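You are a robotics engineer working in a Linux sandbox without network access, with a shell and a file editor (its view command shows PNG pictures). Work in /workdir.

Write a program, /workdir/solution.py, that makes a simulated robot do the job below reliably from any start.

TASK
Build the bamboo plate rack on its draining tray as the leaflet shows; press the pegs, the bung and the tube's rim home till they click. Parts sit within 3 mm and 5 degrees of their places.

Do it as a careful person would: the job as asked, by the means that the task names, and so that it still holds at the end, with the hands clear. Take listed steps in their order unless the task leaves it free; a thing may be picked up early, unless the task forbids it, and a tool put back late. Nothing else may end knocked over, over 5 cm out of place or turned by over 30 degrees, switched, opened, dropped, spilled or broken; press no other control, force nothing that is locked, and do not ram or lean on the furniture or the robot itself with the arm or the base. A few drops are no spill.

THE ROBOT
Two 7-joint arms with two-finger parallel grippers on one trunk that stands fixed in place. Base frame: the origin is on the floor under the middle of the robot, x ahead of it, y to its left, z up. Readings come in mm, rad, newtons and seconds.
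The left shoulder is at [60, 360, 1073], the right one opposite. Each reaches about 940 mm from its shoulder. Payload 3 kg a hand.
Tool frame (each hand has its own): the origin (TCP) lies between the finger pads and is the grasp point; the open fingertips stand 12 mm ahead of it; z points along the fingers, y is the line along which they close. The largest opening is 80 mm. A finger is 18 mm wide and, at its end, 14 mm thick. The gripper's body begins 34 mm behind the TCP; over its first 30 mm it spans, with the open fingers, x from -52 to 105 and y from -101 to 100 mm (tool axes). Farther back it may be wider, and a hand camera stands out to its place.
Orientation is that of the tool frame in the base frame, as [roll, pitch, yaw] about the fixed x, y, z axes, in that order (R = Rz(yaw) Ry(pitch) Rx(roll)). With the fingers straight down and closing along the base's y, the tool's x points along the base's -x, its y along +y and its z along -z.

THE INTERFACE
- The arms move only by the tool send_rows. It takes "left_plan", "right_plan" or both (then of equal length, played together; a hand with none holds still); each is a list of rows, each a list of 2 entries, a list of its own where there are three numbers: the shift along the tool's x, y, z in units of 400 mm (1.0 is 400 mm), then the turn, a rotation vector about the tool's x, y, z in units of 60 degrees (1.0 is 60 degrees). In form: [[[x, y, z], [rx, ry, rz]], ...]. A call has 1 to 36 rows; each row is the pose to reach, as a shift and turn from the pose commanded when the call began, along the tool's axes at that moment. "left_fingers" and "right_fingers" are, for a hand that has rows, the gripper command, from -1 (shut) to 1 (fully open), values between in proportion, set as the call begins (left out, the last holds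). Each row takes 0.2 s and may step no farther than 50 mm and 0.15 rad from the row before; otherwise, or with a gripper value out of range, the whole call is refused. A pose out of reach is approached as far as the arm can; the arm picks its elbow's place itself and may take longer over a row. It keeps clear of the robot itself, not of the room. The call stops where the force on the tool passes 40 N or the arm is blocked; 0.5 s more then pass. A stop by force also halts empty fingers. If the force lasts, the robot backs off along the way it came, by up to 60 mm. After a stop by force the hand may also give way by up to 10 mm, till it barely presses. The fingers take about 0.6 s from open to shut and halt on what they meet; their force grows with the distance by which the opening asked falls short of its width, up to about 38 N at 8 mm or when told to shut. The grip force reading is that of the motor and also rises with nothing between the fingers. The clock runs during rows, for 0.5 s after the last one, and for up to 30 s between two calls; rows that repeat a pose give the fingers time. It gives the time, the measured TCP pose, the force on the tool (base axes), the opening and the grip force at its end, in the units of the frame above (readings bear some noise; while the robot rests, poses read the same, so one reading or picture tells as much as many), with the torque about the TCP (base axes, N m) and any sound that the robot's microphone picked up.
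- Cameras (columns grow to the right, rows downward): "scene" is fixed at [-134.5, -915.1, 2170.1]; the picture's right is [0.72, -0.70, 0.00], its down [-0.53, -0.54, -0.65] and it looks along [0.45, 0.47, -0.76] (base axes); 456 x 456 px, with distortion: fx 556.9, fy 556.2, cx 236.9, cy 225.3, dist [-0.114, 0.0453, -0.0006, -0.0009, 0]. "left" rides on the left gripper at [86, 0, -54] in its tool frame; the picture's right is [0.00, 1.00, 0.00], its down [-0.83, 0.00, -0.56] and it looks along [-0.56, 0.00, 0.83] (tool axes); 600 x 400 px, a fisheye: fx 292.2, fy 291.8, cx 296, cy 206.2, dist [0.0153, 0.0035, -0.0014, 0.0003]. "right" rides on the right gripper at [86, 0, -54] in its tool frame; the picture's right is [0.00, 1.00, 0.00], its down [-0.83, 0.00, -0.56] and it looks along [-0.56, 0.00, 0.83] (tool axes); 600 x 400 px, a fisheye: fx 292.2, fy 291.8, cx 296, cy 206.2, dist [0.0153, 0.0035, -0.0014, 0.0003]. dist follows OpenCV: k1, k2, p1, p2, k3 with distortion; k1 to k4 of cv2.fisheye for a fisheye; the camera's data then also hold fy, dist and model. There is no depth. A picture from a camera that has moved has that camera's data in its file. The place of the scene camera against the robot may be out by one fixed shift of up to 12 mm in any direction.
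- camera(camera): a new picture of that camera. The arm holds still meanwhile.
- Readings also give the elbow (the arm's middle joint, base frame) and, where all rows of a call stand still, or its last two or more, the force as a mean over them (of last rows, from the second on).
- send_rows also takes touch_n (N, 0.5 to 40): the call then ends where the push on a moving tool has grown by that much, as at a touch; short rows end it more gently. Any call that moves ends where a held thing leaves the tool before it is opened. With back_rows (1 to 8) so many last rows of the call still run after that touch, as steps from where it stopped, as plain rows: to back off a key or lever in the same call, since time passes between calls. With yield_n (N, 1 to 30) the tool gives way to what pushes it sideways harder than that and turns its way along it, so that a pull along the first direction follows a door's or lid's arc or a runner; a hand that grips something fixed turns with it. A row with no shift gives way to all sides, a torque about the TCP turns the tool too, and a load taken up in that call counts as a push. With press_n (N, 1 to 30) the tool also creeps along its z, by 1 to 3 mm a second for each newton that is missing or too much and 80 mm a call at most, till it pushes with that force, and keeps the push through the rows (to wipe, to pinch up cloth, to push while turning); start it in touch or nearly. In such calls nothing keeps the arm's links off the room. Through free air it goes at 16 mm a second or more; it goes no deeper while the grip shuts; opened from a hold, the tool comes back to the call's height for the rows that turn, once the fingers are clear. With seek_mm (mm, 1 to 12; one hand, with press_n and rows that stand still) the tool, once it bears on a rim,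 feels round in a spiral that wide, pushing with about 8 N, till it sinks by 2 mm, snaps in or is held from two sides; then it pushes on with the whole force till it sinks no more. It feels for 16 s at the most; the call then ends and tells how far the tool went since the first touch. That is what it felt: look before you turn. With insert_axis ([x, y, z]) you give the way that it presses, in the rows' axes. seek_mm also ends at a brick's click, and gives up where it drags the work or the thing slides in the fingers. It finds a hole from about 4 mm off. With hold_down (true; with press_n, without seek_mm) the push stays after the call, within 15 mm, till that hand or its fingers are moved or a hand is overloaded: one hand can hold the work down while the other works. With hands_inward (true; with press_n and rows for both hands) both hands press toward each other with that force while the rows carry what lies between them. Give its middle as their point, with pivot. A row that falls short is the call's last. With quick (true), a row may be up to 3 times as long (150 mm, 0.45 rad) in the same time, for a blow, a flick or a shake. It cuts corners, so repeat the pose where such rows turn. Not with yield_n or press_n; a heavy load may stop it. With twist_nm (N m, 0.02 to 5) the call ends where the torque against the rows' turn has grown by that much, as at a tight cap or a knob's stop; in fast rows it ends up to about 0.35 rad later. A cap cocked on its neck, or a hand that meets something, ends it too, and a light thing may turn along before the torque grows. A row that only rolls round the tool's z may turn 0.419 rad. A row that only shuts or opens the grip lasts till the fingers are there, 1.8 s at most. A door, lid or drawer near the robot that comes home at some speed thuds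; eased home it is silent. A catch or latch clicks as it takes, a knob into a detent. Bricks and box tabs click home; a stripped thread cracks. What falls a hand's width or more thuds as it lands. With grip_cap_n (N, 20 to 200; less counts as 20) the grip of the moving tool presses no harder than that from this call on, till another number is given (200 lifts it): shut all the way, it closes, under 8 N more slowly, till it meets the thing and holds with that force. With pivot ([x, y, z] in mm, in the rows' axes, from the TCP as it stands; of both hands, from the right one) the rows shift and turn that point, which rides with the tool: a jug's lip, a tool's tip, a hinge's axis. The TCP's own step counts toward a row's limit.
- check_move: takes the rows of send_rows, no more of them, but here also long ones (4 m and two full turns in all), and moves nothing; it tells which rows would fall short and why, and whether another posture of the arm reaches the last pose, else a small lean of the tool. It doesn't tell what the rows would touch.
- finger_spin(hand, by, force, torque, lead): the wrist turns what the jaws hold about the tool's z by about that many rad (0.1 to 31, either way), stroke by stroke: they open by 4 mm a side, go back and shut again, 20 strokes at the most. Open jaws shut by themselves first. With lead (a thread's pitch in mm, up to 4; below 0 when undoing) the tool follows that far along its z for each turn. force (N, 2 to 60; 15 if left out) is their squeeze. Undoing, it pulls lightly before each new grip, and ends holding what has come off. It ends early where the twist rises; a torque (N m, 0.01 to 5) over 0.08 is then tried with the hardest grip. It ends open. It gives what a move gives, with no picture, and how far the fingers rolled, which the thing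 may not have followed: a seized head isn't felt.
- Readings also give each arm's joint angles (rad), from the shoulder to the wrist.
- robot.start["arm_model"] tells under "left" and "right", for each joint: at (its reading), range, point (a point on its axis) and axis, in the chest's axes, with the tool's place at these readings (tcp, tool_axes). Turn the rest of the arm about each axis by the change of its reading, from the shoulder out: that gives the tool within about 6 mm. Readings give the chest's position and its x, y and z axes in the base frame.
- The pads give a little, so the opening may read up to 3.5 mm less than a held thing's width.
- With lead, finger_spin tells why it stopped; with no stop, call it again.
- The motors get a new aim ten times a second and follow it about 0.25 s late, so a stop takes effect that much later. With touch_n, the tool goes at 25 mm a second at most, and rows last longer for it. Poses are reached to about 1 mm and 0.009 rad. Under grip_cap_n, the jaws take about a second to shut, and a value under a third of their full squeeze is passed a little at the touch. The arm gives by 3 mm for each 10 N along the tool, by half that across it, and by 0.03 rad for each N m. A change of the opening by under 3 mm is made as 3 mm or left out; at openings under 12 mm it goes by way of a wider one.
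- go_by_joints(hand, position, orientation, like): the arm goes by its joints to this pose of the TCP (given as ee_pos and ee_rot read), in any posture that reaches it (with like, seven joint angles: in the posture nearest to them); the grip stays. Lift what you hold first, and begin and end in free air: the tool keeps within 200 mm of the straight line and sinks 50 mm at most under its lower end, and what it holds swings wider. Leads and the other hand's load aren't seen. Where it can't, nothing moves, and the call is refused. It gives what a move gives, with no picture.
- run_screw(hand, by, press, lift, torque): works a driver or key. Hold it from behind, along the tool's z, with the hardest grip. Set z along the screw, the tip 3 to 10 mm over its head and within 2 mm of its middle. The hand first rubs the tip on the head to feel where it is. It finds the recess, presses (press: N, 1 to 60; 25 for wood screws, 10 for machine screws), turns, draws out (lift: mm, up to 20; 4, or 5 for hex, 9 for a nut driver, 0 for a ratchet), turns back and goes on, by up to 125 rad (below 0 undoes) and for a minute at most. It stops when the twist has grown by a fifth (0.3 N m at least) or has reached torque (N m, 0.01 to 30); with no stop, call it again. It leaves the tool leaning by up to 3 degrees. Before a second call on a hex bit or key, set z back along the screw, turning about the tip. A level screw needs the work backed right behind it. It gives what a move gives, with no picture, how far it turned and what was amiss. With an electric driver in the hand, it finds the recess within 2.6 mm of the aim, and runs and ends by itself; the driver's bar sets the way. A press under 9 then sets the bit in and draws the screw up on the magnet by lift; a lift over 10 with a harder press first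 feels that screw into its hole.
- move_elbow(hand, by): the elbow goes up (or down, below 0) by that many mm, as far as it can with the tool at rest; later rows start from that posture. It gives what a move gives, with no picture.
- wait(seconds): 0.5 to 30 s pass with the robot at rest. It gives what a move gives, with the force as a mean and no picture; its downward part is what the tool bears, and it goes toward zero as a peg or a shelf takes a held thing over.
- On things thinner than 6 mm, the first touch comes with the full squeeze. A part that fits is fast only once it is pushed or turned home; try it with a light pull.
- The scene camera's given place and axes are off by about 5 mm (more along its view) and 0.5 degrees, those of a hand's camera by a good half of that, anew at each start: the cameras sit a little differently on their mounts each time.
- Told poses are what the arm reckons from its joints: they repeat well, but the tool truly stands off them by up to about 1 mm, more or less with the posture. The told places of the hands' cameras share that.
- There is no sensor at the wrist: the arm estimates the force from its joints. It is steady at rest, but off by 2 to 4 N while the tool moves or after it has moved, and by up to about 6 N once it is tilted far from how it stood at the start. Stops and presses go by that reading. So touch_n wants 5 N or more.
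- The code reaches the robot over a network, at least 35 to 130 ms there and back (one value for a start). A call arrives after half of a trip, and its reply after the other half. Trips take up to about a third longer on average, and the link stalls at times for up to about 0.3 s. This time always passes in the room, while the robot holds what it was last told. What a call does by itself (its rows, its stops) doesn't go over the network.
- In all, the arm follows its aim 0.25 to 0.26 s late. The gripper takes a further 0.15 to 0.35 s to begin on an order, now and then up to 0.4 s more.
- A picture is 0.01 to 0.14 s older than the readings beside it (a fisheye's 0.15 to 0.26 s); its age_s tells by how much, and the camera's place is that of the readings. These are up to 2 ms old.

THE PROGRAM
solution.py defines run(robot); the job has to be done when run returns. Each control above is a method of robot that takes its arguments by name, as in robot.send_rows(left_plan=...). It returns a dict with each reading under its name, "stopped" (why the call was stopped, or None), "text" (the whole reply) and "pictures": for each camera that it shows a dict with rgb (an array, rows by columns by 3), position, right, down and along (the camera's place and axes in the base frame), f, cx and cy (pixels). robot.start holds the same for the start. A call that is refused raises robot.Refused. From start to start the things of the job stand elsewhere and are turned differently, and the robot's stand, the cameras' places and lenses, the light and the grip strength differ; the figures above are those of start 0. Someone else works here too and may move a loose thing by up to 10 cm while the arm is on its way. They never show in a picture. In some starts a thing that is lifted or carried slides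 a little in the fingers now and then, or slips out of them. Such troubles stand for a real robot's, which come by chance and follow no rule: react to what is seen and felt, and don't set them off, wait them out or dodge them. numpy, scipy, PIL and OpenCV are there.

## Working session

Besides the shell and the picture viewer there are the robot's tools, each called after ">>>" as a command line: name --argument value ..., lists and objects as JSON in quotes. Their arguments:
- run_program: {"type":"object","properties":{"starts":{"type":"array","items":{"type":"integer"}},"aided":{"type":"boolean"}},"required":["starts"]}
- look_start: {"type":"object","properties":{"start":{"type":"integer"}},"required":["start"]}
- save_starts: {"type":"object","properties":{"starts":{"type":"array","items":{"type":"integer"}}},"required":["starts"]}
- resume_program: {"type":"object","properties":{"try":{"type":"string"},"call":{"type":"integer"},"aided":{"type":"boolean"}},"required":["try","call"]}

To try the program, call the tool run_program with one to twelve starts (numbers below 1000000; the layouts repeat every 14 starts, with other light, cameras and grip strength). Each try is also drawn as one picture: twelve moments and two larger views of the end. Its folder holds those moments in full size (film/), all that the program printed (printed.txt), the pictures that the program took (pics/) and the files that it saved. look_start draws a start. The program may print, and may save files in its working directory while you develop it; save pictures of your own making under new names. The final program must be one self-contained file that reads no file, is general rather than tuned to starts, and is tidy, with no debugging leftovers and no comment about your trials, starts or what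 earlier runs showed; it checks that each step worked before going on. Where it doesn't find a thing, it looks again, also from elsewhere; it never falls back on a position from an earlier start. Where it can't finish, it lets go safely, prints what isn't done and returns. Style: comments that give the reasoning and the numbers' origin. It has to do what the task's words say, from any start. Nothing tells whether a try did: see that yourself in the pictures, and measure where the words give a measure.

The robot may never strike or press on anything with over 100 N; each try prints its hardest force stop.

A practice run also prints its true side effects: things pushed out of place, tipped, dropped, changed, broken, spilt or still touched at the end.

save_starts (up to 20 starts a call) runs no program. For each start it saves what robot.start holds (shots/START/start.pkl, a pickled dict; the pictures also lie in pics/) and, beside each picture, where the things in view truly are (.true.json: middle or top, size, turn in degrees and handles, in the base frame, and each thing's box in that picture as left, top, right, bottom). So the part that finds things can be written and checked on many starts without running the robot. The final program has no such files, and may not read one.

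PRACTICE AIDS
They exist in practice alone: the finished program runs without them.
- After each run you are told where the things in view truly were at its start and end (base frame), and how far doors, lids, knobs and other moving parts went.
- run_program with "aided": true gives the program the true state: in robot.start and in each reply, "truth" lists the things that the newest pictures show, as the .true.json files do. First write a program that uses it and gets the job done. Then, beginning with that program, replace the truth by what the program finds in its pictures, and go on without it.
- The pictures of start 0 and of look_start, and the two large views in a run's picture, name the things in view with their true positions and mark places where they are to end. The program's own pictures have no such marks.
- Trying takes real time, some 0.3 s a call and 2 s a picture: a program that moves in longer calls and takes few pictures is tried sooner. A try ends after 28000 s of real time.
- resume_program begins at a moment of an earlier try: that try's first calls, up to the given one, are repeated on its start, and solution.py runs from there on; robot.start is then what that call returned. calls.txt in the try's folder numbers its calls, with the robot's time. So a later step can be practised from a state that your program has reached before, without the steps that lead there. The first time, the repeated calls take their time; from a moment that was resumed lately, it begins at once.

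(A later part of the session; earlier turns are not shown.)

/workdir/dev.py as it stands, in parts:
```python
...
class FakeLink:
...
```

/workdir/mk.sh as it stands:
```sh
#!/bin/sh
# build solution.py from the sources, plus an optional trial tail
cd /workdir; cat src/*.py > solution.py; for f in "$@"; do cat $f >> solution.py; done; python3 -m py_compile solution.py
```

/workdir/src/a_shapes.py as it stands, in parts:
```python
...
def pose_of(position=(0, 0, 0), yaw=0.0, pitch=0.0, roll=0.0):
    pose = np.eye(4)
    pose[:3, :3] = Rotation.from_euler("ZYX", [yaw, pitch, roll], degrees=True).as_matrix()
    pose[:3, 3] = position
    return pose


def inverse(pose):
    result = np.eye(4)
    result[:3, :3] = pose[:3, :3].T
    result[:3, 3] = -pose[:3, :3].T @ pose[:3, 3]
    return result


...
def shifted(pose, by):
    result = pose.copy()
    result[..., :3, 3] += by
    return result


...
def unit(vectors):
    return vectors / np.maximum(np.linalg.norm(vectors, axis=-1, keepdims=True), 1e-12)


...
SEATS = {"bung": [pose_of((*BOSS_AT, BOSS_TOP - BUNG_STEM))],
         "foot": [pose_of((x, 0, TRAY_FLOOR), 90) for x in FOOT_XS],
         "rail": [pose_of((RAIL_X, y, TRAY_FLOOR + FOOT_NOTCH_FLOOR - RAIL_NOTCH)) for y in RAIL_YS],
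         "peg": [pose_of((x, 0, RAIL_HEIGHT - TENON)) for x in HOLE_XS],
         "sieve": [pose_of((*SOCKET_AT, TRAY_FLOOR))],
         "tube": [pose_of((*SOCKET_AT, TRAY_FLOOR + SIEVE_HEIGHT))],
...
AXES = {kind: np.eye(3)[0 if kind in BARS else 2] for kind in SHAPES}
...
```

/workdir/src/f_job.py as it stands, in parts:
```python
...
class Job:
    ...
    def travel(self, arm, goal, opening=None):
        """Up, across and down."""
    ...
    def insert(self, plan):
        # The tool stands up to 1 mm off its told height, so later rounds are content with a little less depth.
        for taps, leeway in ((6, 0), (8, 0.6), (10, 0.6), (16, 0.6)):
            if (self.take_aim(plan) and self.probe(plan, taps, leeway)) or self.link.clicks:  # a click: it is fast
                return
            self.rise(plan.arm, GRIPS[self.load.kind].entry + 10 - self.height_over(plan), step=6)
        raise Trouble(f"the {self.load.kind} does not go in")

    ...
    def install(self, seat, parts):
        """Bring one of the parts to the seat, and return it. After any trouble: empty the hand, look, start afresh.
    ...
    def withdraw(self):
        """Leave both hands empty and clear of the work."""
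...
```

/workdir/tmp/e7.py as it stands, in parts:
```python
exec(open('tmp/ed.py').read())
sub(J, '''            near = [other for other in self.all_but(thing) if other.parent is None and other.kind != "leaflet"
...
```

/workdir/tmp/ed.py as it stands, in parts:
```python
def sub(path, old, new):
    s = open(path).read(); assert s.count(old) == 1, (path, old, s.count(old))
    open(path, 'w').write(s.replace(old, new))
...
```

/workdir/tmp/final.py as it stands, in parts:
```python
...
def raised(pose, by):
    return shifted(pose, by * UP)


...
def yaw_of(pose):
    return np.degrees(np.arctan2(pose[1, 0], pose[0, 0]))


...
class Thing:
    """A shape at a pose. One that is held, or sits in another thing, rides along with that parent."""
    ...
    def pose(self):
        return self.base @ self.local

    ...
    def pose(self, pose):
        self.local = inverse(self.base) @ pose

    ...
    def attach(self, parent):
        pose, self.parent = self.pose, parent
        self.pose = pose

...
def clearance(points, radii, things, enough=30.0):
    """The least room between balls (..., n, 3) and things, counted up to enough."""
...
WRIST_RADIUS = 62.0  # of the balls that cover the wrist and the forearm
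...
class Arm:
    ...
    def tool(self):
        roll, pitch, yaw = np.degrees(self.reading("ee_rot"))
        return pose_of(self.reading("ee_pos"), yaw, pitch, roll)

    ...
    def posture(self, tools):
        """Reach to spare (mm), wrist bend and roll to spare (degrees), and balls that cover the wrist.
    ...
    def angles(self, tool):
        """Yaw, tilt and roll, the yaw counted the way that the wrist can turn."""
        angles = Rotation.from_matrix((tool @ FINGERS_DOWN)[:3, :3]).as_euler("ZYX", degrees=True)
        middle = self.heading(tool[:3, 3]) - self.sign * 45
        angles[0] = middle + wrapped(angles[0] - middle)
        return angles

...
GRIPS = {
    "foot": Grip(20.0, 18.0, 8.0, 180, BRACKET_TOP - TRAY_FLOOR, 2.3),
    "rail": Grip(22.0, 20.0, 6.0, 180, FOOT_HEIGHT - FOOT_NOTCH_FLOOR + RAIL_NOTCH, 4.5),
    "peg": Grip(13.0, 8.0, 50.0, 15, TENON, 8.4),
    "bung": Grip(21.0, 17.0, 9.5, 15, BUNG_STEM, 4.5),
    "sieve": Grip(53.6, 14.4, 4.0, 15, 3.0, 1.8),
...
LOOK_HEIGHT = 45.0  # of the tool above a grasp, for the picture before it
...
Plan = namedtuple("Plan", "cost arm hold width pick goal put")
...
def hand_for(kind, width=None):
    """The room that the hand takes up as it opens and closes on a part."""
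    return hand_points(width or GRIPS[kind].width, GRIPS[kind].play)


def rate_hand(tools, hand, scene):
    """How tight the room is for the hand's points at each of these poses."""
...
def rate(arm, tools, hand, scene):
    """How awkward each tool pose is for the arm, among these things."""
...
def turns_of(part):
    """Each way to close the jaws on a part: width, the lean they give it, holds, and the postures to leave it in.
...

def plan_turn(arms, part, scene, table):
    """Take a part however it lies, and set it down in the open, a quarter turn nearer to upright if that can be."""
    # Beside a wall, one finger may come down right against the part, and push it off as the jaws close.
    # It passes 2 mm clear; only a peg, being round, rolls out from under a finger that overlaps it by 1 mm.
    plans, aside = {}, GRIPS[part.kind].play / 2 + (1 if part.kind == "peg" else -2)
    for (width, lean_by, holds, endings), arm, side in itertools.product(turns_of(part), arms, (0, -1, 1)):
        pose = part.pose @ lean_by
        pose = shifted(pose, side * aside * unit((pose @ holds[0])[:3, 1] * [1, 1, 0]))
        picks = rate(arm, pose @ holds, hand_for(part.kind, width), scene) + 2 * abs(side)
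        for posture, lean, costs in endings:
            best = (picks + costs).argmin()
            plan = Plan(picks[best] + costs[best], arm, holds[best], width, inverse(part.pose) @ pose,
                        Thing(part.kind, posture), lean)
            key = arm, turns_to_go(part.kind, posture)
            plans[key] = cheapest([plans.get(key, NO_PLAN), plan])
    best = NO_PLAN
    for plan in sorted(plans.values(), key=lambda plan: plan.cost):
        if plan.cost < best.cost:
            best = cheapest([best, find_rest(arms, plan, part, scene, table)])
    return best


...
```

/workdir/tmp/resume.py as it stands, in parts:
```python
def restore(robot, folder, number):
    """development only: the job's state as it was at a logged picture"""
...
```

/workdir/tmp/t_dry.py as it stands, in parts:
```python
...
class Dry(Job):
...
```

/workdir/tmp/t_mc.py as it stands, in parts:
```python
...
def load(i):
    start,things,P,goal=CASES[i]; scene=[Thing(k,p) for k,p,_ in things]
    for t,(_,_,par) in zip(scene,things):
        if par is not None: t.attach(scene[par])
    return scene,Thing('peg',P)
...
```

```bash
cd /workdir; cat src/d_arm.py; sed -n 220,240p src/a_shapes.py; sed -n 1,30p tmp/t_dry.py
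```

```text
# ----------------------------------------------------------------------------
# The arms: reach, the room that a hand takes up, and moves.
# ----------------------------------------------------------------------------

FINGERS_DOWN = pose_of(pitch=180.0)
# Link lengths from arm_model: upper arm, forearm, and the wrist's offsets across and along the tool.
UPPER_ARM, FOREARM, WRIST_ACROSS, WRIST_ALONG = 326.6, 392.7, 88.0, 207.0
LEAST_SPAN = 290.0  # from the shoulder to the wrist; the elbow meets its end at 200, and swings aside before that
WRIST_RADIUS = 62.0  # of the balls that cover the wrist and the forearm
TABLE_REACH = 850.0  # from under a shoulder: about so far can a small part be taken off the table, however it lies
FULL_OPENING = 80.0


class Trouble(Exception):
    """A step did not work. It may name a thing that is to be looked for because of it."""

    def __init__(self, what, thing=None):
        super().__init__(what)
        self.thing = thing


def tool_pose(position, yaw, tilt=0.0, roll=0.0):
    """At yaw 0 the camera is on the robot's side of the fingers; tilt above 0 raises the camera."""
    return pose_of(position, yaw, tilt, roll) @ FINGERS_DOWN


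@functools.cache
def hand_points(gap, play=0.0):
    """Points on the hand (tool frame), measured in pictures by the other hand; the fingers may open by play more."""
    def block(xs, ys, zs, step):
        axes = [np.linspace(*ends, int(np.ceil(abs(ends[1] - ends[0]) / step)) + 1) for ends in (xs, ys, zs)]
        return np.stack(np.meshgrid(*axes), axis=-1).reshape(-1, 3)

    # The body's front, the box on its back, and the camera.
    parts = [block(both(19), both(92), (-34, -34), 12), block(both(26), both(102), (-48, -48), 14),
             block((-52, -28), both(16), (-43, -88), 16), block((80, 112), both(14), (-66, -78), 12),
             block((88, 100), both(14), (-47, -47), 10)]
    for sign in (-1, 1):
        parts.append(block((sign * 26, sign * 26), both(100), (-64, -100), 18))
        parts.append(block((sign * 31, sign * 31), both(95), (-122, -122), 18))
        inner, outer = gap / 2, (gap + play) / 2
        for half, ys, zs, step in ((9, (0, 14), (-6, 4), 10), (9, (0, 14), (12, 12), 3),
                                   (9.5, (10, 20), (-18, -18), 8), (10, (8, 26), (-29, -29), 10)):
            parts.append(block(both(half), (sign * (inner + ys[0]), sign * (outer + ys[1])), zs, step))
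    return np.vstack(parts)


class Arm:
    def __init__(self, link, side):
        self.link, self.side = link, side
        self.sign = 1 if side == "left" else -1
        model, start = link.robot.start["arm_model"][side], link.robot.start
        self.shoulder = np.array(start["chest position"]) + np.array(model["point"][0]) @ np.array(start["chest axes"])
        self.mount, self.last_picture = Mount(), None
        self.aim = self.tool  # the commanded pose, which rows start from
        self.failures = []  # tool poses at which taking or placing the present part did not work
        self.fell_short = False

    def reading(self, name):
        return self.link.reply[f"{self.side}_{name}"]

    @property
    def tool(self):
        roll, pitch, yaw = np.degrees(self.reading("ee_rot"))
        return pose_of(self.reading("ee_pos"), yaw, pitch, roll)

    pose = tool  # a held thing rides on the tool

    @property
    def gap(self):
        return self.reading("finger_gap")

    @contextlib.contextmanager
    def trying(self, tool):
        """Remember this tool pose as a failure, unless all goes well."""
        self.failures.append(tool)
        yield tool
        self.failures.pop()

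    def posture(self, tools):
        """Reach to spare (mm), wrist bend and roll to spare (degrees), and balls that cover the wrist.

        The arm is taken to lie in the plane of the shoulder and the tool's axis, where it reaches farthest.
        """
        axis, offset = tools[..., :3, 2], tools[..., :3, 3] - self.shoulder
        along = np.sum(offset * axis, axis=-1, keepdims=True)
        outward = unit(offset - along * axis)
        across = np.sum(offset * outward, axis=-1, keepdims=True)
        span = np.hypot(along - WRIST_ALONG, across - WRIST_ACROSS)
        at_wrist = np.arccos(np.clip((span ** 2 + FOREARM ** 2 - UPPER_ARM ** 2) / (2 * span * FOREARM), -1, 1))
        # The forearm's axis passes 12 degrees off the line from the elbow to the wrist.
        bend = np.arctan2(across - WRIST_ACROSS, along - WRIST_ALONG) - at_wrist - np.radians(12)
        roll = np.degrees(np.arctan2(np.sum(outward * tools[..., :3, 1], axis=-1),
                                     -np.sum(outward * tools[..., :3, 0], axis=-1)))
        # The last joint turns from -119 to 209 degrees (mirrored on the left); the one before bends to -33.
        roll_spare = 164 - np.abs(wrapped(self.sign * roll - 45))
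        tip, forearm = tools[..., :3, 3], np.cos(bend) * axis + np.sin(bend) * outward
        wrist, hinge = tip - WRIST_ALONG * axis - WRIST_ACROSS * outward, np.cross(axis, outward)
        balls = np.stack([tip - 140 * axis, tip - WRIST_ALONG * axis, wrist - 50 * hinge, wrist + 50 * hinge,
                          wrist - 90 * forearm, wrist - 180 * forearm], axis=-2)
        return (UPPER_ARM + FOREARM - span)[..., 0], np.degrees(bend[..., 0]) + 33, roll_spare, balls

    def heading(self, point):
        """The direction from the shoulder to a point, seen from above."""
        return np.degrees(np.arctan2(point[1] - self.shoulder[1], point[0] - self.shoulder[0]))

    def angles(self, tool):
        """Yaw, tilt and roll, the yaw counted the way that the wrist can turn."""
        angles = Rotation.from_matrix((tool @ FINGERS_DOWN)[:3, :3]).as_euler("ZYX", degrees=True)
        middle = self.heading(tool[:3, 3]) - self.sign * 45
        angles[0] = middle + wrapped(angles[0] - middle)
        return angles

    def within_reach(self, tool, spare=12.0):
        """The pose, drawn toward the shoulder or pushed from it as far as reach, elbow and wrist demand."""
        inward = unit((self.shoulder - tool[:3, 3]) * [1, 1, 0])
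        for _ in range(100):
            reach, bend, _, _ = self.posture(tool)
            if spare <= reach <= UPPER_ARM + FOREARM - LEAST_SPAN and bend >= 6:
                break
            tool = shifted(tool, 2 * inward if reach < spare else -2 * inward)
        return tool

    def line(self, start, end, step=40.0):
        """Poses on a straight way, close enough for rows."""
        first, last = (np.r_[tool[:3, 3], self.angles(tool)] for tool in (start, end))
        count = max(1, int(np.ceil(max(np.linalg.norm((last - first)[:3]) / step,
                                       np.linalg.norm((last - first)[3:]) / 7.5))))
        return [tool_pose(values[:3], *values[3:]) for values in np.linspace(first, last, count + 1)[1:]]

    def through(self, poses, step):
        return [tool for pair in zip(poses, poses[1:]) for tool in self.line(*pair, step)]

    def rows(self, way):
        """Poses as rows: shifts in units of 400 mm and turns in units of 60 degrees, in the tool's axes."""
        twists = [to_twist(inverse(self.aim) @ tool) for tool in way]
        return [[list(twist[:3] / 400), list(twist[3:] / (np.pi / 3))] for twist in twists]

    def follow(self, way, opening=None, settle=0, **options):
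        """Send the poses, 20 a call so that no call turns by half a turn; returns why it stopped, if it did."""
        way = list(way) + [way[-1]] * settle
        if opening is not None:
            options[f"{self.side}_fingers"] = float(np.clip(2 * opening / FULL_OPENING - 1, -1, 1))
        for first in range(0, len(way), 20):
            part = way[first:first + 20]
            step = to_twist(inverse(self.aim) @ part[0])
            if np.linalg.norm(step[:3]) > 49 or np.linalg.norm(step[3:]) > 0.148:
                self.fell_short = True
                return "the arm fell short of its way"
            stopped = self.link.call("send_rows", **{f"{self.side}_plan": self.rows(part)}, **options)["stopped"]
            # The commanded pose is never told. Readings scatter about it by 0.3 mm, so they only nudge
            # its estimate, unless a stop or a press has put it somewhere else.
            miss = to_twist(inverse(part[-1]) @ self.tool)
            near = not stopped and np.linalg.norm(miss[:3]) < 1.5 and np.linalg.norm(miss[3:]) < 0.012
            self.aim = part[-1] @ from_twist(0.3 * miss) if near else self.tool
            if stopped:
                return stopped
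        return None

    def set_fingers(self, opening):
        return self.follow([self.aim], opening, settle=4)

    @property
    def twisted(self):
        """Whether the upper arm or the forearm has rolled so far out of the arm's plane that joints meet their ends."""
        joints = self.reading("joint angles")
        return self.fell_short or abs(joints[2]) > 0.8 or abs(joints[4]) > 2.4

    def untwist(self, tool):
        """By the joints to the posture in that plane, for a tool that points down at yaw 0 in free air."""
        heading = float(-self.sign * np.radians(self.heading(tool[:3, 3])))
        self.link.call("go_by_joints", hand=self.side, position=list(tool[:3, 3]), orientation=[np.pi, 0, np.pi],
                       like=[heading, 0.3, 0, 1.9, 0, 1.0, heading])
        self.aim, self.fell_short = self.tool, False

    def picture(self):
        data = self.link.call("camera", camera=self.side)["pictures"][self.side]
        self.last_picture = Picture(data, self.tool, self.gap, self.mount)
        return self.last_picture


class Link:
    """The robot, with its latest readings."""

    def __init__(self, robot):
        self.robot, self.reply = robot, dict(robot.start)
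        self.clicks = 0

    def call(self, name, **arguments):
        try:
            reply = getattr(self.robot, name)(**arguments)
        except self.robot.Refused as refusal:
            raise Trouble(f"{name} was refused ({refusal})") from refusal
        self.reply.update(reply)
        self.clicks += sum(line.startswith("heard") and ("snap" in line or "click" in line)
                           for line in reply["text"].splitlines())
        return reply
        for at in FOOT_XS:
            for xs, ys in (((-13.6, -10.8), (55, 78)), ((10.8, 13.6), (55, 78)), (both(13.6), (75.7, 78.7))):
                solids.append(box(at + np.array(xs), sign * np.array(ys), (0, BRACKET_TOP), WHITE_TOP, WHITE))
    return Shape(solids, step=4.0)


def leaflet_shape():
    """A 450 mm wide card that leans back by 42 degrees, as steps that enclose it; its x points back."""
    return Shape([box((0.9 * z - 3, 200), both(228), (z, z + 20)) for z in range(0, 220, 20)], step=20.0)


SHAPES = {
    "tray": tray_shape(),
    "leaflet": leaflet_shape(),
    "foot": Shape([box(both(75), both(10), (0, FOOT_NOTCH_FLOOR), WOOD_TOP, WOOD)]
                  + [box(xs, both(10), (FOOT_NOTCH_FLOOR, FOOT_HEIGHT), WOOD_TOP, WOOD)
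                     for xs in ((-75, -49.8), both(26.2), (49.8, 75))], step=2.5),
    "rail": Shape([box(both(113), both(11), (RAIL_NOTCH, RAIL_HEIGHT), WOOD_TOP, WOOD)]
                  + [box(xs, both(11), (0, RAIL_NOTCH), WOOD_TOP, WOOD)
                     for xs in ((-113, -107), both(85), (107, 113))]
                  + [hole_at((x, 0), 4.86, RAIL_HEIGHT) for x in HOLE_XS]),
"""plan every layout without the robot"""
from dev import *
import dev, time
VERBOSE[0]=False
RUNS={0:'027_start0',1:'014_start1',2:'026_start2',3:'022_start3',4:'023_start4',5:'027_start5',6:'027_start6',7:'027_start7',8:'035_start36',9:'026_start9',10:'027_start10',11:'027_start11',12:'035_start40',13:'029_start13'}
table=table_of('027_start0')
def scene_from(start):
    sc=scene_of(RUNS[start],0); pegs=[t for t in sc if t.kind=='peg']
    return sc,{p:i//2 for i,p in enumerate(pegs)}
class Dry(Job):
    def take(s,part,plan):
        a=plan.arm; s.load=part
        s.out.append('%s%s%s %.1f t%d%s%s'%(part.kind[:2],a.side[0].upper(),'' if plan.goal.parent else '>rest',plan.cost,a.angles(part.pose@plan.pick@plan.hold)[1],
            ' o%d'%plan.hold[0,3] if part.kind in BARS else '', ' r%d/%d'%(lean_of(plan.pick),lean_of(plan.put)) if lean_of(plan.pick)+lean_of(plan.put)>1 else ''))
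    def set_down(s,plan):
        s.load.attach(plan.goal.parent); s.load.pose=plan.goal.pose; s.load=None
    def put_in(s,plan):
        part=s.load; s.set_down(plan); s.clicked.add(part)
        if part.kind in PRESSED+('sieve',):
            arm,tool=plan_push(s.arms,part,(0,),46*(part.kind=='rim'),s.all_but(part))
            if part.kind!='peg' or not arm: s.out[-1]+=' push:'+('%s%d'%(arm.side[0],arm.angles(tool)[1]) if arm else 'NONE')
        for sign in (-1,1) if part.kind in BARS else ():
            arm,tool=plan_push(s.arms,part,sign*np.array({"foot": (62, 15), "rail": (90, 54, 18)}[part.kind]),0,s.all_but(part))
            s.out[-1]+=' '+('%s%d@%d'%(arm.side[0],arm.angles(tool)[1],round(apply(inverse(part.pose),apply(tool,(9*(lean_of(tool)<179),0,12)*np.array([-1,1,1])))[0])) if arm else 'NONE')
    def pull_tray(s):
        t=time.time(); arm,hold,shift=plan_pull(s.arms,s.tray,s.tray_origin,s.scene,s.table)
        if arm:
            now=reach_cost(s.arms,s.tray.pose); s.tray.pose=shifted(s.tray.pose,shift)
            s.out.append('PULL %.1f->%.1f %s %s %.0fs'%(now,reach_cost(s.arms,s.tray.pose),arm.side,shift,time.time()-t))
    def sort_out(s,*a): raise SystemError
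```

```bash
cd /workdir; cat > tmp/t_169.py <<'E'
import sys; sys.path.insert(0,'/workdir/tmp')
from t_tail import *
import pickle
shots=[s for s in pickle.load(open('/workdir/runs/062_start169/shots.pkl','rb')) if s['number']<=int(sys.argv[1])]
last=shots[-1]
scene=[Thing(k,p) for k,p,_ in last['scene']]
for t,(k,p,par) in zip(scene,last['scene']):
    if par is not None and not isinstance(par,str): t.attach(scene[par])
peg=[t for t in scene if t.kind=='peg' and t.parent is None][0]
leaf=[t for t in scene if t.kind=='leaflet'][0]
print(peg.middle,peg.pose[:3,2],leaf.pose[:3,3],yaw_of(leaf.pose), scene[0].middle)
job=Dry(FakeLink().robot); arms=job.arms; arm=arms[1]
others=[t for t in scene if t is not peg]
for width,lean,holds,endings in turns_of(peg):
    tools=peg.pose@lean@holds
    reach,bend,roll,balls=arm.posture(tools)
    reach2=arm.posture(raised(tools,45))[0]
    hand=hand_for('peg',width)
    rh=rate_hand(tools,hand,others); rl=rate_hand(tools,hand,[leaf]); rr=rate_hand(tools,hand,[t for t in others if t is not leaf])
    ok=reach>4
    print(len(holds),'closing',(tools[0][:3,1]).round(2),'maxreach %.0f'%reach.max(),'n reach',ok.sum(),'roll',(ok&(roll>22)).sum(),'leaf',(ok&np.isfinite(rl)).sum(),'rest',(ok&np.isfinite(rr)).sum(),'all',(ok&np.isfinite(rh)).sum(), 'best reach with room %.0f'%np.where(np.isfinite(rh),reach,-999).max())
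E
./py tmp/t_169.py 254; ./py tmp/t_169.py 670
```

```text
[ 913.92 -182.87  746.42] [ 0.74 -0.67  0.  ] [ 950. -136.  740.] -8.0 [751.2  -99.8  751.25]
337 closing [-0.67 -0.74  0.  ] maxreach -3 n reach 0 roll 0 leaf 0 rest 0 all 0 best reach with room -7
341 closing [0.67 0.74 0.  ] maxreach -12 n reach 0 roll 0 leaf 0 rest 0 all 0 best reach with room -35
[ 916.29 -187.36  746.42] [ 0.7  -0.71  0.  ] [ 950. -136.  740.] -8.0 [ 751.86 -100.96  751.26]
337 closing [-0.71 -0.7   0.  ] maxreach -10 n reach 0 roll 0 leaf 0 rest 0 all 0 best reach with room -18
341 closing [ 0.71  0.7  -0.  ] maxreach -18 n reach 0 roll 0 leaf 0 rest 0 all 0 best reach with room -30
```

```bash
cd /workdir; for r in 401,419 706,724 813,832 917,937 990,1011 1029,1040 1090,1110; do sed -n ${r}p runs/062_start169/log.txt | grep -vE "^ *(round|refit|trace|votes|view|fits|search)" | cut -c1-200 | tail -8; echo; done; sed -n 290,400p src/f_job.py
```

```text
   #239 t559.4 send r n12 {'fingers': -0.47} p[ 861.7 -325.8  853.7] F[-1.  -1.4  0.1] q3=0.19 gap21.1 
   #241 t560.6 send r n2  p[ 862.6 -326.1  840.9] F[-1.5 -0.1 -0.4] q3=0.18 gap21.1 
   #242 t563.0 send r n9 {'touch_n': 10} p[ 862.5 -325.9  808.9] F[-1.   0.2 -0.4] q3=0.17 gap21.1 
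   #243 t564.8 send r n5 {'fingers': -1.0} p[ 862.3 -325.9  808.8] F[-1.1  0.  -0.7] q3=0.17 gap12.2 
gripped 12.20 ([ 0.54 -0.06 -0.28] [ 0.13  0.23 -0.25])
   #244 t569.8 send r n20  p[ 800.9 -247.2  859.8] F[-1.6 -1.1 -1.5] q3=0.00 gap0.0 stopped in row 17 (right hand): the held thing left the tool; the commanded pose is now the measured one
SLIPPED peg [ 801.   -246.74  779.26]
TROUBLE the peg slipped out of the fingers

   #386 t867.4 send r n15 {'fingers': -0.47} p[ 773.4 -317.9  852. ] F[-1.4 -1.4 -0.7] q3=0.12 gap21.5 
   #388 t868.6 send r n2  p[ 773.  -317.7  838.4] F[-1.2 -1.   0.9] q3=0.11 gap21.5 
   #389 t871.0 send r n9 {'touch_n': 10} p[ 773.7 -317.9  806.4] F[ 0.  -0.2  0.2] q3=0.11 gap21.5 
   #390 t873.0 send r n5 {'fingers': -1.0} p[ 773.5 -317.9  806.3] F[-0.4 -0.1  0.4] q3=0.11 gap12.2 
gripped 12.20 ([ 0.29  0.41 -0.3 ] [ 0.03  0.11 -0.2 ])
   #391 t876.1 send r n20  p[ 761.6 -244.8  857.7] F[-1.  -0.4 -0.3] q3=0.14 gap0.0 stopped in row 10 (right hand): the held thing left the tool; the commanded pose is now the measured one
SLIPPED peg [ 762.12 -244.79  779.26]
TROUBLE the peg slipped out of the fingers

   #452 t1019.6 send l n3 {'fingers': -0.47} p[619.2 198.7 847.3] F[ 0.2 -0.4  0.2] q3=0.61 gap21.1 
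   #454 t1020.8 send l n2  p[620.1 200.  833.7] F[ 0.4 -0.9  0. ] q3=0.59 gap21.1 
   #455 t1023.0 send l n8 {'touch_n': 10} p[619.7 199.  802.1] F[ 0.9 -0.3  0.7] q3=0.54 gap21.1 
   #456 t1025.0 send l n5 {'fingers': -1.0} p[619.  199.9 802.2] F[ 1.3 -0.2  0.6] q3=0.54 gap12.2 
gripped 12.20 ([-0.09 -0.65 -0.2 ] [-0.03 -0.11 -0.31])
   #457 t1027.2 send l n20  p[602.1 159.  835.5] F[ 1.1 -0.9  0.1] q3=0.60 gap0.0 stopped in row 7 (left hand): the held thing left the tool; the commanded pose is now the measured one
SLIPPED peg [602.73 158.79 779.26]
TROUBLE the peg slipped out of the fingers

   #519 t1171.2 send l n5 {'fingers': -0.47} p[659.8 239.4 846.8] F[ 2.  -0.6  0.7] q3=-0.12 gap20.7 
   #521 t1172.3 send l n2  p[657.9 240.1 834.1] F[ 2.1 -1.1  1.7] q3=-0.12 gap20.7 
   #522 t1174.7 send l n9 {'touch_n': 10} p[658.5 240.  801.4] F[ 1.2 -0.8  1. ] q3=-0.11 gap20.7 
   #523 t1176.7 send l n5 {'fingers': -1.0} p[658.7 240.1 801.4] F[ 1.3 -0.4  0.4] q3=-0.11 gap12.2 
gripped 12.20 ([-0.64 -0.16  0.6 ] [-0.09  0.23  0.01])
   #524 t1180.7 send l n20  p[605.   69.2 834.6] F[ 0.4 -0.2  0.7] q3=-0.08 gap0.0 stopped in row 16 (left hand): the held thing left the tool; the commanded pose is now the measured one
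SLIPPED peg [604.41  68.93 779.27]
TROUBLE the peg slipped out of the fingers

   #563 t1279.8 send r n16 {'fingers': -0.47} p[659.7 200.3 850.4] F[-1.2  0.5  0.2] q3=0.43 gap21.5 
   #565 t1280.9 send r n2  p[663.3 201.2 837.7] F[-1.7 -0.2 -0.1] q3=0.42 gap21.5 
   #566 t1283.3 send r n9 {'touch_n': 10} p[663.2 200.8 803.7] F[-0.8  0.5 -0.7] q3=0.40 gap21.5 
   #567 t1285.1 send r n5 {'fingers': -1.0} p[663.2 200.8 803.7] F[-0.6  0.5 -0.6] q3=0.40 gap12.2 
gripped 12.20 ([-0.13 -0.35  0.65] [-0.08  0.23 -0.02])
   #568 t1288.5 send r n20  p[643.7 156.4 836.7] F[-3.2  0.  -1.8] q3=0.26 gap0.0 stopped in row 9 (right hand): the held thing left the tool; the commanded pose is now the measured one
SLIPPED peg [643.58 156.24 779.28]
TROUBLE the peg slipped out of the fingers

   #582 t1325.5 send l n15 {'fingers': -0.47} p[634.8 115.3 800.6] F[-0.6 -1.9  0.4] q3=0.02 gap20.7 
   #584 t1326.6 send l n2  p[635.9 116.  788.1] F[-0.6 -2.1  0.6] q3=0.02 gap20.7 
   #585 t1329.0 send l n9 {'touch_n': 10} p[635.4 116.  755.5] F[-0.5 -2.3 -0.4] q3=0.01 gap20.7 
   #586 t1331.0 send l n5 {'fingers': -1.0} p[635.4 116.  755.4] F[-0.7 -2.2 -0.5] q3=0.01 gap11.8 
gripped 11.80 ([-0.03  0.06  0.11] [-0.21  0.09 -0.06])
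   #587 t1333.0 send l n20  p[639.  124.  806.3] F[ 0.2 -2.  -1.8] q3=0.06 gap0.0 stopped in row 7 (left hand): the held thing left the tool; the commanded pose is now the measured one
SLIPPED peg [641.2  135.23 750.83]
TROUBLE the peg slipped out of the fingers

   #621 t1406.1 send l n2 {'fingers': -0.47} p[860.5 317.4 848.7] F[ 0.6 -0.9 -1.1] q3=0.17 gap20.7 
   #623 t1407.2 send l n2  p[861.4 319.2 836.8] F[ 0.2 -0.3  0.3] q3=0.16 gap20.7 
   #624 t1409.6 send l n9 {'touch_n': 10} p[861.1 319.2 804.1] F[ 0.3 -0.3  0.3] q3=0.15 gap20.7 
   #625 t1411.6 send l n5 {'fingers': -1.0} p[861.2 319.1 804.3] F[ 0.6 -0.3  0.7] q3=0.15 gap12.2 
gripped 12.20 ([ 0.2  -0.24  0.13] [-0.15 -0.12  0.02])
   #626 t1417.1 send l n20  p[653.9 192.5 837.4] F[ 1.5 -0.7  0.1] q3=0.15 gap12.2 
   #627 t1421.7 send l n20  p[685.4 -80.  906.8] F[ 0.2 -1.2 -0.7] q3=0.24 gap12.2 
   #628 t1423.1 send l n4  p[684.7 -80.1 874.4] F[ 0.7 -0.8 -0.4] q3=0.23 gap12.2 

                    found.add(other)
            self.scene = scene
            note("found", thing.kind, [(other.kind, other in found) for other in lost], thing.middle, thing.pose[2, :3], pictures[-1])
            if thing in found:
                self.vouched_for = thing if np.linalg.norm(thing.middle - expected) < 4 else None
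                return
            if last_try:
                raise Trouble(f"the {thing.kind} is nowhere to be seen")
            pictures = self.overview((0, 0), close_up=False)
            if thing.kind in GRIPS:
                _, pose = Trace(pictures, thing.kind, self.all_but(thing), self.table, AREA).take_best()
                centre = apply(pose, thing.shape.middle)
            elif search(pictures, thing, self.scene, self.table):
                centre = thing.middle

    def refit_load(self, picture):
        """Fit the held part, which may have slid down in the fingers and swung about the pads as it did."""
        part, tool = self.load, picture.tool
        # Small parts show too little of that: a guess would fit by chance. A peg's slide is felt instead.
        large, slid = part.kind in BARS + ("tube", "rim"), abs(self.slid) > 1.8
        slides = (0, 5, 10, 15) if large else (0,)
        swings = (0, -6, 6, -12, 12) if large or (part.kind == "peg" and slid) else (0,)
        # With less than 15 mm of it left between the pads, a peg may lean toward either of them as well.
        dangles = part.kind == "peg" and self.slid > 15
        leans = (0, -4, 4, -8, 8) if dangles else (0,)
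        play = 2.0 if dangles else 0.7, 2.0 if part.kind in BARS or slid else 1.0, 0.7
        guesses = [Guess(raised(tool @ pose_of(pitch=swing, roll=lean) @ inverse(self.hold), -slide),
                         lambda: [pinched(part, tool, play), swaying(picture)], (8, 4, 3),
                         0.04 * np.count_nonzero([slide, swing, lean]))
                   for slide, swing, lean in itertools.product(slides, swings, leans)]
        share = best_fit([picture], part, self.scene, guesses, enough=0.8 if part.kind in BARS else np.inf)
        note("held", part.kind, share, miss_of(part.pose, guesses[0].pose), picture)
        if share < 0.5:  # a guess can fit that well by chance
            part.pose = guesses[0].pose

    def sight(self, picture, seat):
        """Fit the held part and its seat in one picture, so that the camera's errors cancel."""
        part = self.load
        before = part.pose, seat.pose  # dev
        loose = (2.0, 2.0, 2.0) if part.kind in BARS else (2.0, 2.0, 0.3)
        unknowns = [swaying(picture), Unknown(part, loose, 1.0, pose_of(part.pose[:3, 3]))]
        unknowns += [lying_flat(thing, 1.0, 0.5) for thing in seat.lineage()[1:]]
        fit([picture], unknowns, self.scene, (8, 4, 3, 2.5))
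        note("sight", part.kind, miss_of(part.pose, before[0]), miss_of(seat.pose, before[1]),
             agreement([picture], part, self.scene), agreement([picture], self.tray, self.scene), picture)

    def looks_seated(self, arm, part):
        """Whether a picture shows a part in the place where it was let go; if so, its pose is refined."""
        picture, place = arm.picture(), part.local.copy()
        self.refit([picture], self.tray)
        unknowns = [swaying(picture), lying_flat(self.tray, 3, 2), lying_flat(part, 1.5, 1, 1.5, 1.5)]
        fit([picture], unknowns, self.scene, (6, 3, 2.5))
        share, seen = agreement([picture], part, self.scene)[0], inverse(place) @ part.local
        off = np.linalg.norm(apply(seen, part.shape.points) - part.shape.points, axis=1).max()
        note("placed", part.kind, off, miss_of(part.local, place), share, picture)
        seated = share >= 0.35 and off <= 4
        part.local = place @ pose_of((*seen[:2, 3], 0), yaw_of(seen)) if seated else place
        return seated

    # -- handling -------------------------------------------------------------

    def grasp(self, arm, tool, width):
        self.go(arm, arm.line(arm.aim, raised(tool, 32), step=10))
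        self.feel(arm, arm.line(arm.aim, tool, step=4), touch_n=10)
        if np.linalg.norm((arm.tool - tool)[:3, 3]) > 3:
            raise Trouble("something is in the way of the fingers")
        arm.set_fingers(0)
        note("gripped", arm.gap, miss_of(arm.tool, tool))
        if not width - 3.5 < arm.gap < width + 2:  # the pads give by up to 3.5 mm
            arm.set_fingers(min(width + 16, FULL_OPENING))
            raise Trouble("the fingers did not close on what they should")

    def take(self, part, plan):
        arm = plan.arm
        if arm.twisted:
            self.park(arm)
        with arm.trying(part.pose @ plan.pick @ plan.hold) as tool:
            self.travel(arm, raised(tool, LOOK_HEIGHT), plan.width + GRIPS[part.kind].play)
            self.still_there(arm, part)
            self.grasp(arm, part.pose @ plan.pick @ plan.hold, plan.width)
        part.pose = part.pose @ plan.pick
        part.attach(arm)
        self.load, self.load_gap, self.hold, self.slid = part, arm.gap, inverse(part.local), 0.0

    def tool_for(self, plan, height, askew=0.0):
        """The tool pose that holds the load this high above where it is to be let go."""
        return raised(release_pose(plan.goal), height) @ pose_of(yaw=askew) @ plan.put @ inverse(self.load.local)

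    def height_over(self, plan):
        return (self.load.pose - release_pose(plan.goal) @ plan.put)[2, 3]

    def let_go(self, plan):
        part, self.load = self.load, None
        part.attach(plan.goal.parent)
        part.pose = plan.goal.pose
        plan.arm.set_fingers(plan.width + GRIPS[part.kind].play)
        self.rise(plan.arm, LOOK_HEIGHT)

    def set_down(self, plan):
        """Lower the load till it touches the table."""
        arm = plan.arm
        with arm.trying(self.tool_for(plan, 0)):
            self.travel(arm, self.tool_for(plan, 24))
            self.refit_load(arm.picture())
            self.feel(arm, arm.line(arm.aim, self.tool_for(plan, 4), step=3)
                      + arm.line(self.tool_for(plan, 4), self.tool_for(plan, -10), step=1.2), touch_n=6)
        note("down", self.load.kind, self.height_over(plan), miss_of(self.load.pose, plan.goal.pose))
        self.let_go(plan)

    def viewpoint(self, plan):
        """A pose beside the seat from which a picture tells most about both the load and the seat."""
```

```bash
cd /workdir; rm -rf old/src16; cp -r src old/src16; cat tmp/ed.py; cat tmp/x_e.py; python3 - <<'E'
exec(open('tmp/ed.py').read())
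sub(P,'''    plans, aside = {}, GRIPS[part.kind].play / 2 + (1 if part.kind == "peg" else -2)
    for (width, lean_by, holds, endings), arm, side in itertools.product(turns_of(part), arms, (0, -1, 1)):
        pose = part.pose @ lean_by
        pose = shifted(pose, side * aside * unit((pose @ holds[0])[:3, 1] * [1, 1, 0]))
        picks = rate(arm, pose @ holds, hand_for(part.kind, width), scene) + 2 * abs(side)
        for posture, lean, costs in endings:
            best = (picks + costs).argmin()
            plan = Plan(picks[best] + costs[best], arm, holds[best], width, inverse(part.pose) @ pose,
                        Thing(part.kind, posture), lean)
''','''    plans, aside = {}, GRIPS[part.kind].play / 2 + (1 if part.kind == "peg" else -2)
    # The open jaws also fit over a peg 20 degrees askew, and swing it round. That can gain 40 mm of reach.
    entries = [(0, 0), (-1, 0), (1, 0)] + [(0, -20), (0, 20)] * (part.kind == "peg")
    for (width, lean_by, holds, endings), arm, (side, askew) in itertools.product(turns_of(part), arms, entries):
        tools = part.pose @ lean_by @ holds
        tools = shifted(tools, side * aside * unit(tools[0, :3, 1] * [1, 1, 0]))
        tools[:, :3, :3] = pose_of(yaw=askew)[:3, :3] @ tools[:, :3, :3]
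        picks = rate(arm, tools, hand_for(part.kind, width), scene) + 2 * abs(side) + abs(askew) / 5
        for posture, lean, costs in endings:
            best = (picks + costs).argmin()
            plan = Plan(picks[best] + costs[best], arm, holds[best], width,
                        inverse(part.pose) @ tools[best] @ inverse(holds[best]), Thing(part.kind, posture), lean)
''')
E
grep -n -A8 "^def shifted" src/a_shapes.py
cat >> tmp/t_169.py <<'E'
plan=plan_turn(arms,peg,others,last['table'])
print(plan.cost, plan.arm and (plan.arm.side, plan.arm.angles(peg.pose@plan.pick@plan.hold), plan.hold[:3,3], plan.arm.posture(peg.pose@plan.pick@plan.hold)[0], plan.goal.middle, plan.goal.pose[2,:3]))
E
./mk.sh tmp/log.py; ./py tmp/t_169.py 254 | tail -1; ./py tmp/t_169.py 670 | tail -1
```

```text
def sub(path, old, new):
    s = open(path).read(); assert s.count(old) == 1, (path, old, s.count(old))
    open(path, 'w').write(s.replace(old, new))
def between(path, start, end, new):
    s = open(path).read(); assert s.count(start) == 1, (start, s.count(start)); i = s.index(start); j = s.index(end, i)
    open(path, 'w').write(s[:i] + new + s[j:])
A, B, C, T, D, P, J = ['/workdir/src/%s.py' % n for n in ('a_shapes', 'b_vision', 'c_search', 'c_trace', 'd_arm', 'e_plan', 'f_job')]

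def _run(robot):
    job=restore(robot,"059_start148",253)
    for kind in ("bung","foot"):
        for local in SEATS[kind]:
            seat=Thing(kind,job.tray.pose@local,parent=job.tray)
            job.fitted[seat]=min([t for t in job.scene if t.kind==kind],key=lambda t:np.linalg.norm(t.middle-seat.middle))
    foot=job.fitted[seat]; job.feels_seated(foot,foot)
    try: job.mount("rail",job.tray); print("installed")
    except Trouble as e: print("gave up",e)
    job.withdraw()
45:def shifted(pose, by):
46-    result = pose.copy()
47-    result[..., :3, 3] += by
48-    return result
49-
50-
51-def raised(pose, by):
52-    return shifted(pose, by * UP)
53-
inf None
inf None
```

```bash
cd /workdir; cat dev.py | head -20; cat > tmp/t_169b.py <<'E'
exec(open('/workdir/tmp/t_169.py').read().split('for width,lean')[0])
for width,lean,holds,endings in turns_of(peg):
  for askew in (-30,-20,20,30):
    tools=peg.pose@lean@holds
    tools[:, :3, :3] = pose_of(yaw=askew)[:3, :3] @ tools[:, :3, :3]
    reach,bend,roll,balls=arm.posture(tools)
    reach2,bend2,roll2,_=arm.posture(raised(tools,45))
    hand=hand_for('peg',width)
    rh=rate_hand(tools,hand,others); rl=rate_hand(tools,hand,[leaf]); rr=rate_hand(tools,hand,[t for t in others if t is not leaf])
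    ok=reach>4
    wr=clearance(balls,WRIST_RADIUS,others,12.0) if 0 else np.array([clearance(b[None],WRIST_RADIUS,others,12.0)[0] for b in balls])
    print(askew,len(holds),'maxreach %.0f'%reach.max(),'n reach',ok.sum(),'roll',(ok&(roll>22)).sum(),'bend',(ok&(bend>5)).sum(),'leaf',(ok&np.isfinite(rl)).sum(),'rest',(ok&np.isfinite(rr)).sum(),'all',(ok&np.isfinite(rh)).sum(),'wrist',(ok&np.isfinite(rh)&(wr>2.5)).sum(), 'best reach with room %.0f'%np.where(np.isfinite(rh),reach,-999).max(), 'rate',rate(arm,tools,hand,others).min())
E
./py tmp/t_169b.py 254
```

```text
import glob,os,json,sys
exec(''.join(open(f).read() for f in sorted(glob.glob('/workdir/src/*.py'))))
import geo
from geo import montage
np.set_printoptions(precision=2,suppress=True,linewidth=170)
MOUNTS={'left':Mount(),'right':Mount()}
CAM=np.eye(4); CAM[:3,:3]=Rotation.from_matrix(np.array([[0,1,0],[-.8272,0,-.5619],[-.5619,0,.8272]]).T).as_matrix(); CAM[:3,3]=[86,0,-54]
def pic(png,gap=80):
    d=geo.load(png); side='left' if 'left' in png else 'right'
    p=Picture(d,np.eye(4),gap,MOUNTS[side]); p.tool=p.told@inverse(CAM); p.hand.pose=p.tool; p.name=png; return p
def draw(p,things,others=(),scale=2,crop=None,reach=3,gain=1.0):
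    im=cv2.resize(np.clip(p.rgb[:,:,::-1]*gain,0,255).astype(np.uint8),None,fx=scale,fy=scale,interpolation=cv2.INTER_CUBIC); allp=[]
    for t in things:
        e=find_edges(p,expected_edges(p,t,[o for o in list(things)+list(others) if o is not t]),reach)
        for q,n,o,f,pl in zip(e['pixels'],e['normals'],e['offset'],e['found'],e['plain']):
            c=(0,255,0) if f and abs(o)<0.7 else (0,255,255) if f and abs(o)<1.3 else (0,0,255) if pl else (255,0,255)
            x=(q+.5)*scale-.5; cv2.circle(im,(int(x[0]*16),int(x[1]*16)),int(16*max(1,scale/3)),c,-1,cv2.LINE_AA,4); allp.append(x)
    if crop and allp:
        a=np.array(allp); lo=np.maximum(a.min(0)-crop,0).astype(int); hi=(a.max(0)+crop).astype(int); im=im[lo[1]:hi[1],lo[0]:hi[0]]
    return np.ascontiguousarray(im[::-1,::-1])
[ 913.92 -182.87  746.42] [ 0.74 -0.67  0.  ] [ 950. -136.  740.] -8.0 [751.2  -99.8  751.25]
-30 337 maxreach -53 n reach 0 roll 0 bend 0 leaf 0 rest 0 all 0 wrist 0 best reach with room -999 rate inf
-20 337 maxreach -40 n reach 0 roll 0 bend 0 leaf 0 rest 0 all 0 wrist 0 best reach with room -42 rate inf
20 337 maxreach 24 n reach 33 roll 33 bend 33 leaf 30 rest 1 all 1 wrist 0 best reach with room 5 rate inf
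30 337 maxreach 30 n reach 49 roll 49 bend 49 leaf 44 rest 15 all 13 wrist 13 best reach with room 15 rate 0.7865104097742585
-30 341 maxreach -53 n reach 0 roll 0 bend 0 leaf 0 rest 0 all 0 wrist 0 best reach with room -999 rate inf
-20 341 maxreach -40 n reach 0 roll 0 bend 0 leaf 0 rest 0 all 0 wrist 0 best reach with room -42 rate inf
20 341 maxreach 8 n reach 3 roll 3 bend 3 leaf 3 rest 0 all 0 wrist 0 best reach with room -35 rate inf
30 341 maxreach 15 n reach 9 roll 9 bend 9 leaf 9 rest 0 all 0 wrist 0 best reach with room -26 rate inf
```

```bash
cd /workdir; python3 - <<'E'
exec(open('tmp/ed.py').read())
sub(P,'''    # The open jaws also fit over a peg 20 degrees askew, and swing it round. That can gain 40 mm of reach.
    entries = [(0, 0), (-1, 0), (1, 0)] + [(0, -20), (0, 20)] * (part.kind == "peg")
''','''    # They may also come down askew over a peg, and swing it round. That can gain 40 mm of reach.
    entries = [(0, 0), (-1, 0), (1, 0)] + [(0, askew) for askew in (-35, -20, 20, 35) if part.kind == "peg"]
''')
sub(P,'''        picks = rate(arm, tools, hand_for(part.kind, width), scene) + 2 * abs(side) + abs(askew) / 5
''','''        hand = hand_for(part.kind, width + round(widening(part, tools[0])))
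        picks = rate(arm, tools, hand, scene) + 2 * abs(side) + abs(askew) / 5
''')
sub(P,'''def plan_turn(arms, part, scene, table):''','''def widening(part, tool):
    """How much farther the jaws have to open if they are not square to a part: about a finger's width counts."""
    return 16 * abs(tool[:3, 1] @ part.pose[:3, :3] @ AXES[part.kind])


def plan_turn(arms, part, scene, table):''')
sub(J,'''            self.travel(arm, raised(tool, LOOK_HEIGHT), plan.width + GRIPS[part.kind].play)
''','''            self.travel(arm, raised(tool, LOOK_HEIGHT), plan.width + GRIPS[part.kind].play + widening(part, tool))
''')
E
grep -n "^AXES" -A2 src/a_shapes.py
./py tmp/t_169.py 254 | tail -1; ./py tmp/t_169.py 670 | tail -1
cat > tmp/x_f.py <<'E'

def _run(robot):
    job=restore(robot,"062_start169",NUMBER)
    peg=[t for t in job.scene if t.kind=="peg" and t.parent is None][0]
    rails=[t for t in job.scene if t.kind=="rail"]
    seats=[Thing("peg",r.pose@l,parent=r) for r in rails for l in SEATS["peg"]]
    seats=[s for s in seats if min(np.linalg.norm(s.middle-t.middle) for t in job.scene if t.kind=="peg")>10]
    seat=min(seats,key=lambda s:np.linalg.norm(s.middle-(791,-133,803)))
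    try: job.install(seat,[peg]); print("installed")
    except Trouble as e: print("gave up",e)
    job.withdraw()
NUMBER=254
E
./mk.sh tmp/log.py tmp/resume.py tmp/x_f.py
```

```text
258:AXES = {kind: np.eye(3)[0 if kind in BARS else 2] for kind in SHAPES}
259-
260-
18.650812527655766 ('right', array([172.66,  30.  ,   0.  ]), array([ 9.  , -0.  , 26.17]), array(6.93), array([660.  , 240.  , 746.42]), array([ 1., -0., -0.]))
inf None
```

>>> resume_program --try "062_start169" --call 254

```text
start 169: the program ran to its end; ended at 797 s after 87 calls; force stops 1, the hardest at 40 N; side effects: none; picture: runs/063_start169/film.png
truly, at the start (base frame, mm): draining tray middle [749.0, -100.0, 751.0], turned -88.0 degrees; rack foot middle [597.0, 28.0, 752.0], turned -105.0 degrees; rack rail middle [793.0, 184.0, 751.0], turned -8.0 degrees; rack foot middle [735.0, 126.0, 752.0], turned 2.0 degrees; rack rail middle [888.0, 377.0, 751.0], turned -147.0 degrees; drain sieve middle [562.0, -290.0, 744.0], turned -8.0 degrees; chopstick tube middle [705.0, -525.0, 792.0], turned -17.0 degrees; rack peg middle [684.0, -311.0, 784.0], turned -95.0 degrees; rack peg middle [728.0, -315.0, 784.0], turned -95.0 degrees; rack peg middle [772.0, -318.0, 784.0], turned -95.0 degrees; rack peg middle [816.0, -322.0, 784.0], turned -95.0 degrees; rack peg middle [860.0, -326.0, 784.0], turned -95.0 degrees; rack peg middle [681.0, -355.0, 784.0], turned -95.0 degrees; rack peg middle [725.0, -359.0, 784.0], turned -95.0 degrees; rack peg middle [769.0, -362.0, 784.0], turned -95.0 degrees; rack peg middle [812.0, -366.0, 784.0], turned -95.0 degrees
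truly, at the end (base frame, mm): draining tray middle [750.0, -100.0, 751.0], turned -88.0 degrees; rack foot middle [753.0, -159.0, 756.0], turned -178.0 degrees; rack rail middle [788.0, -62.0, 765.0], turned -88.0 degrees; rack foot middle [747.0, 33.0, 756.0], turned 2.0 degrees; rack rail middle [712.0, -64.0, 765.0], turned 92.0 degrees; drain sieve middle [562.0, -290.0, 744.0], turned -8.0 degrees; chopstick tube middle [705.0, -525.0, 792.0], turned -17.0 degrees; rack peg middle [785.0, 10.0, 804.0], turned -59.0 degrees; rack peg middle [787.0, -26.0, 804.0], turned -104.0 degrees; rack peg middle [773.0, -318.0, 784.0], turned -95.0 degrees; rack peg middle [816.0, -321.0, 784.0], turned -95.0 degrees; rack peg middle [790.0, -134.0, 804.0], turned 32.0 degrees; rack peg middle [681.0, -353.0, 784.0], turned -95.0 degrees; rack peg middle [725.0, -357.0, 784.0], turned -95.0 degrees; rack peg middle [788.0, -62.0, 804.0], turned -103.0 degrees; rack peg middle [789.0, -98.0, 804.0], turned -103.0 degrees
installed
```

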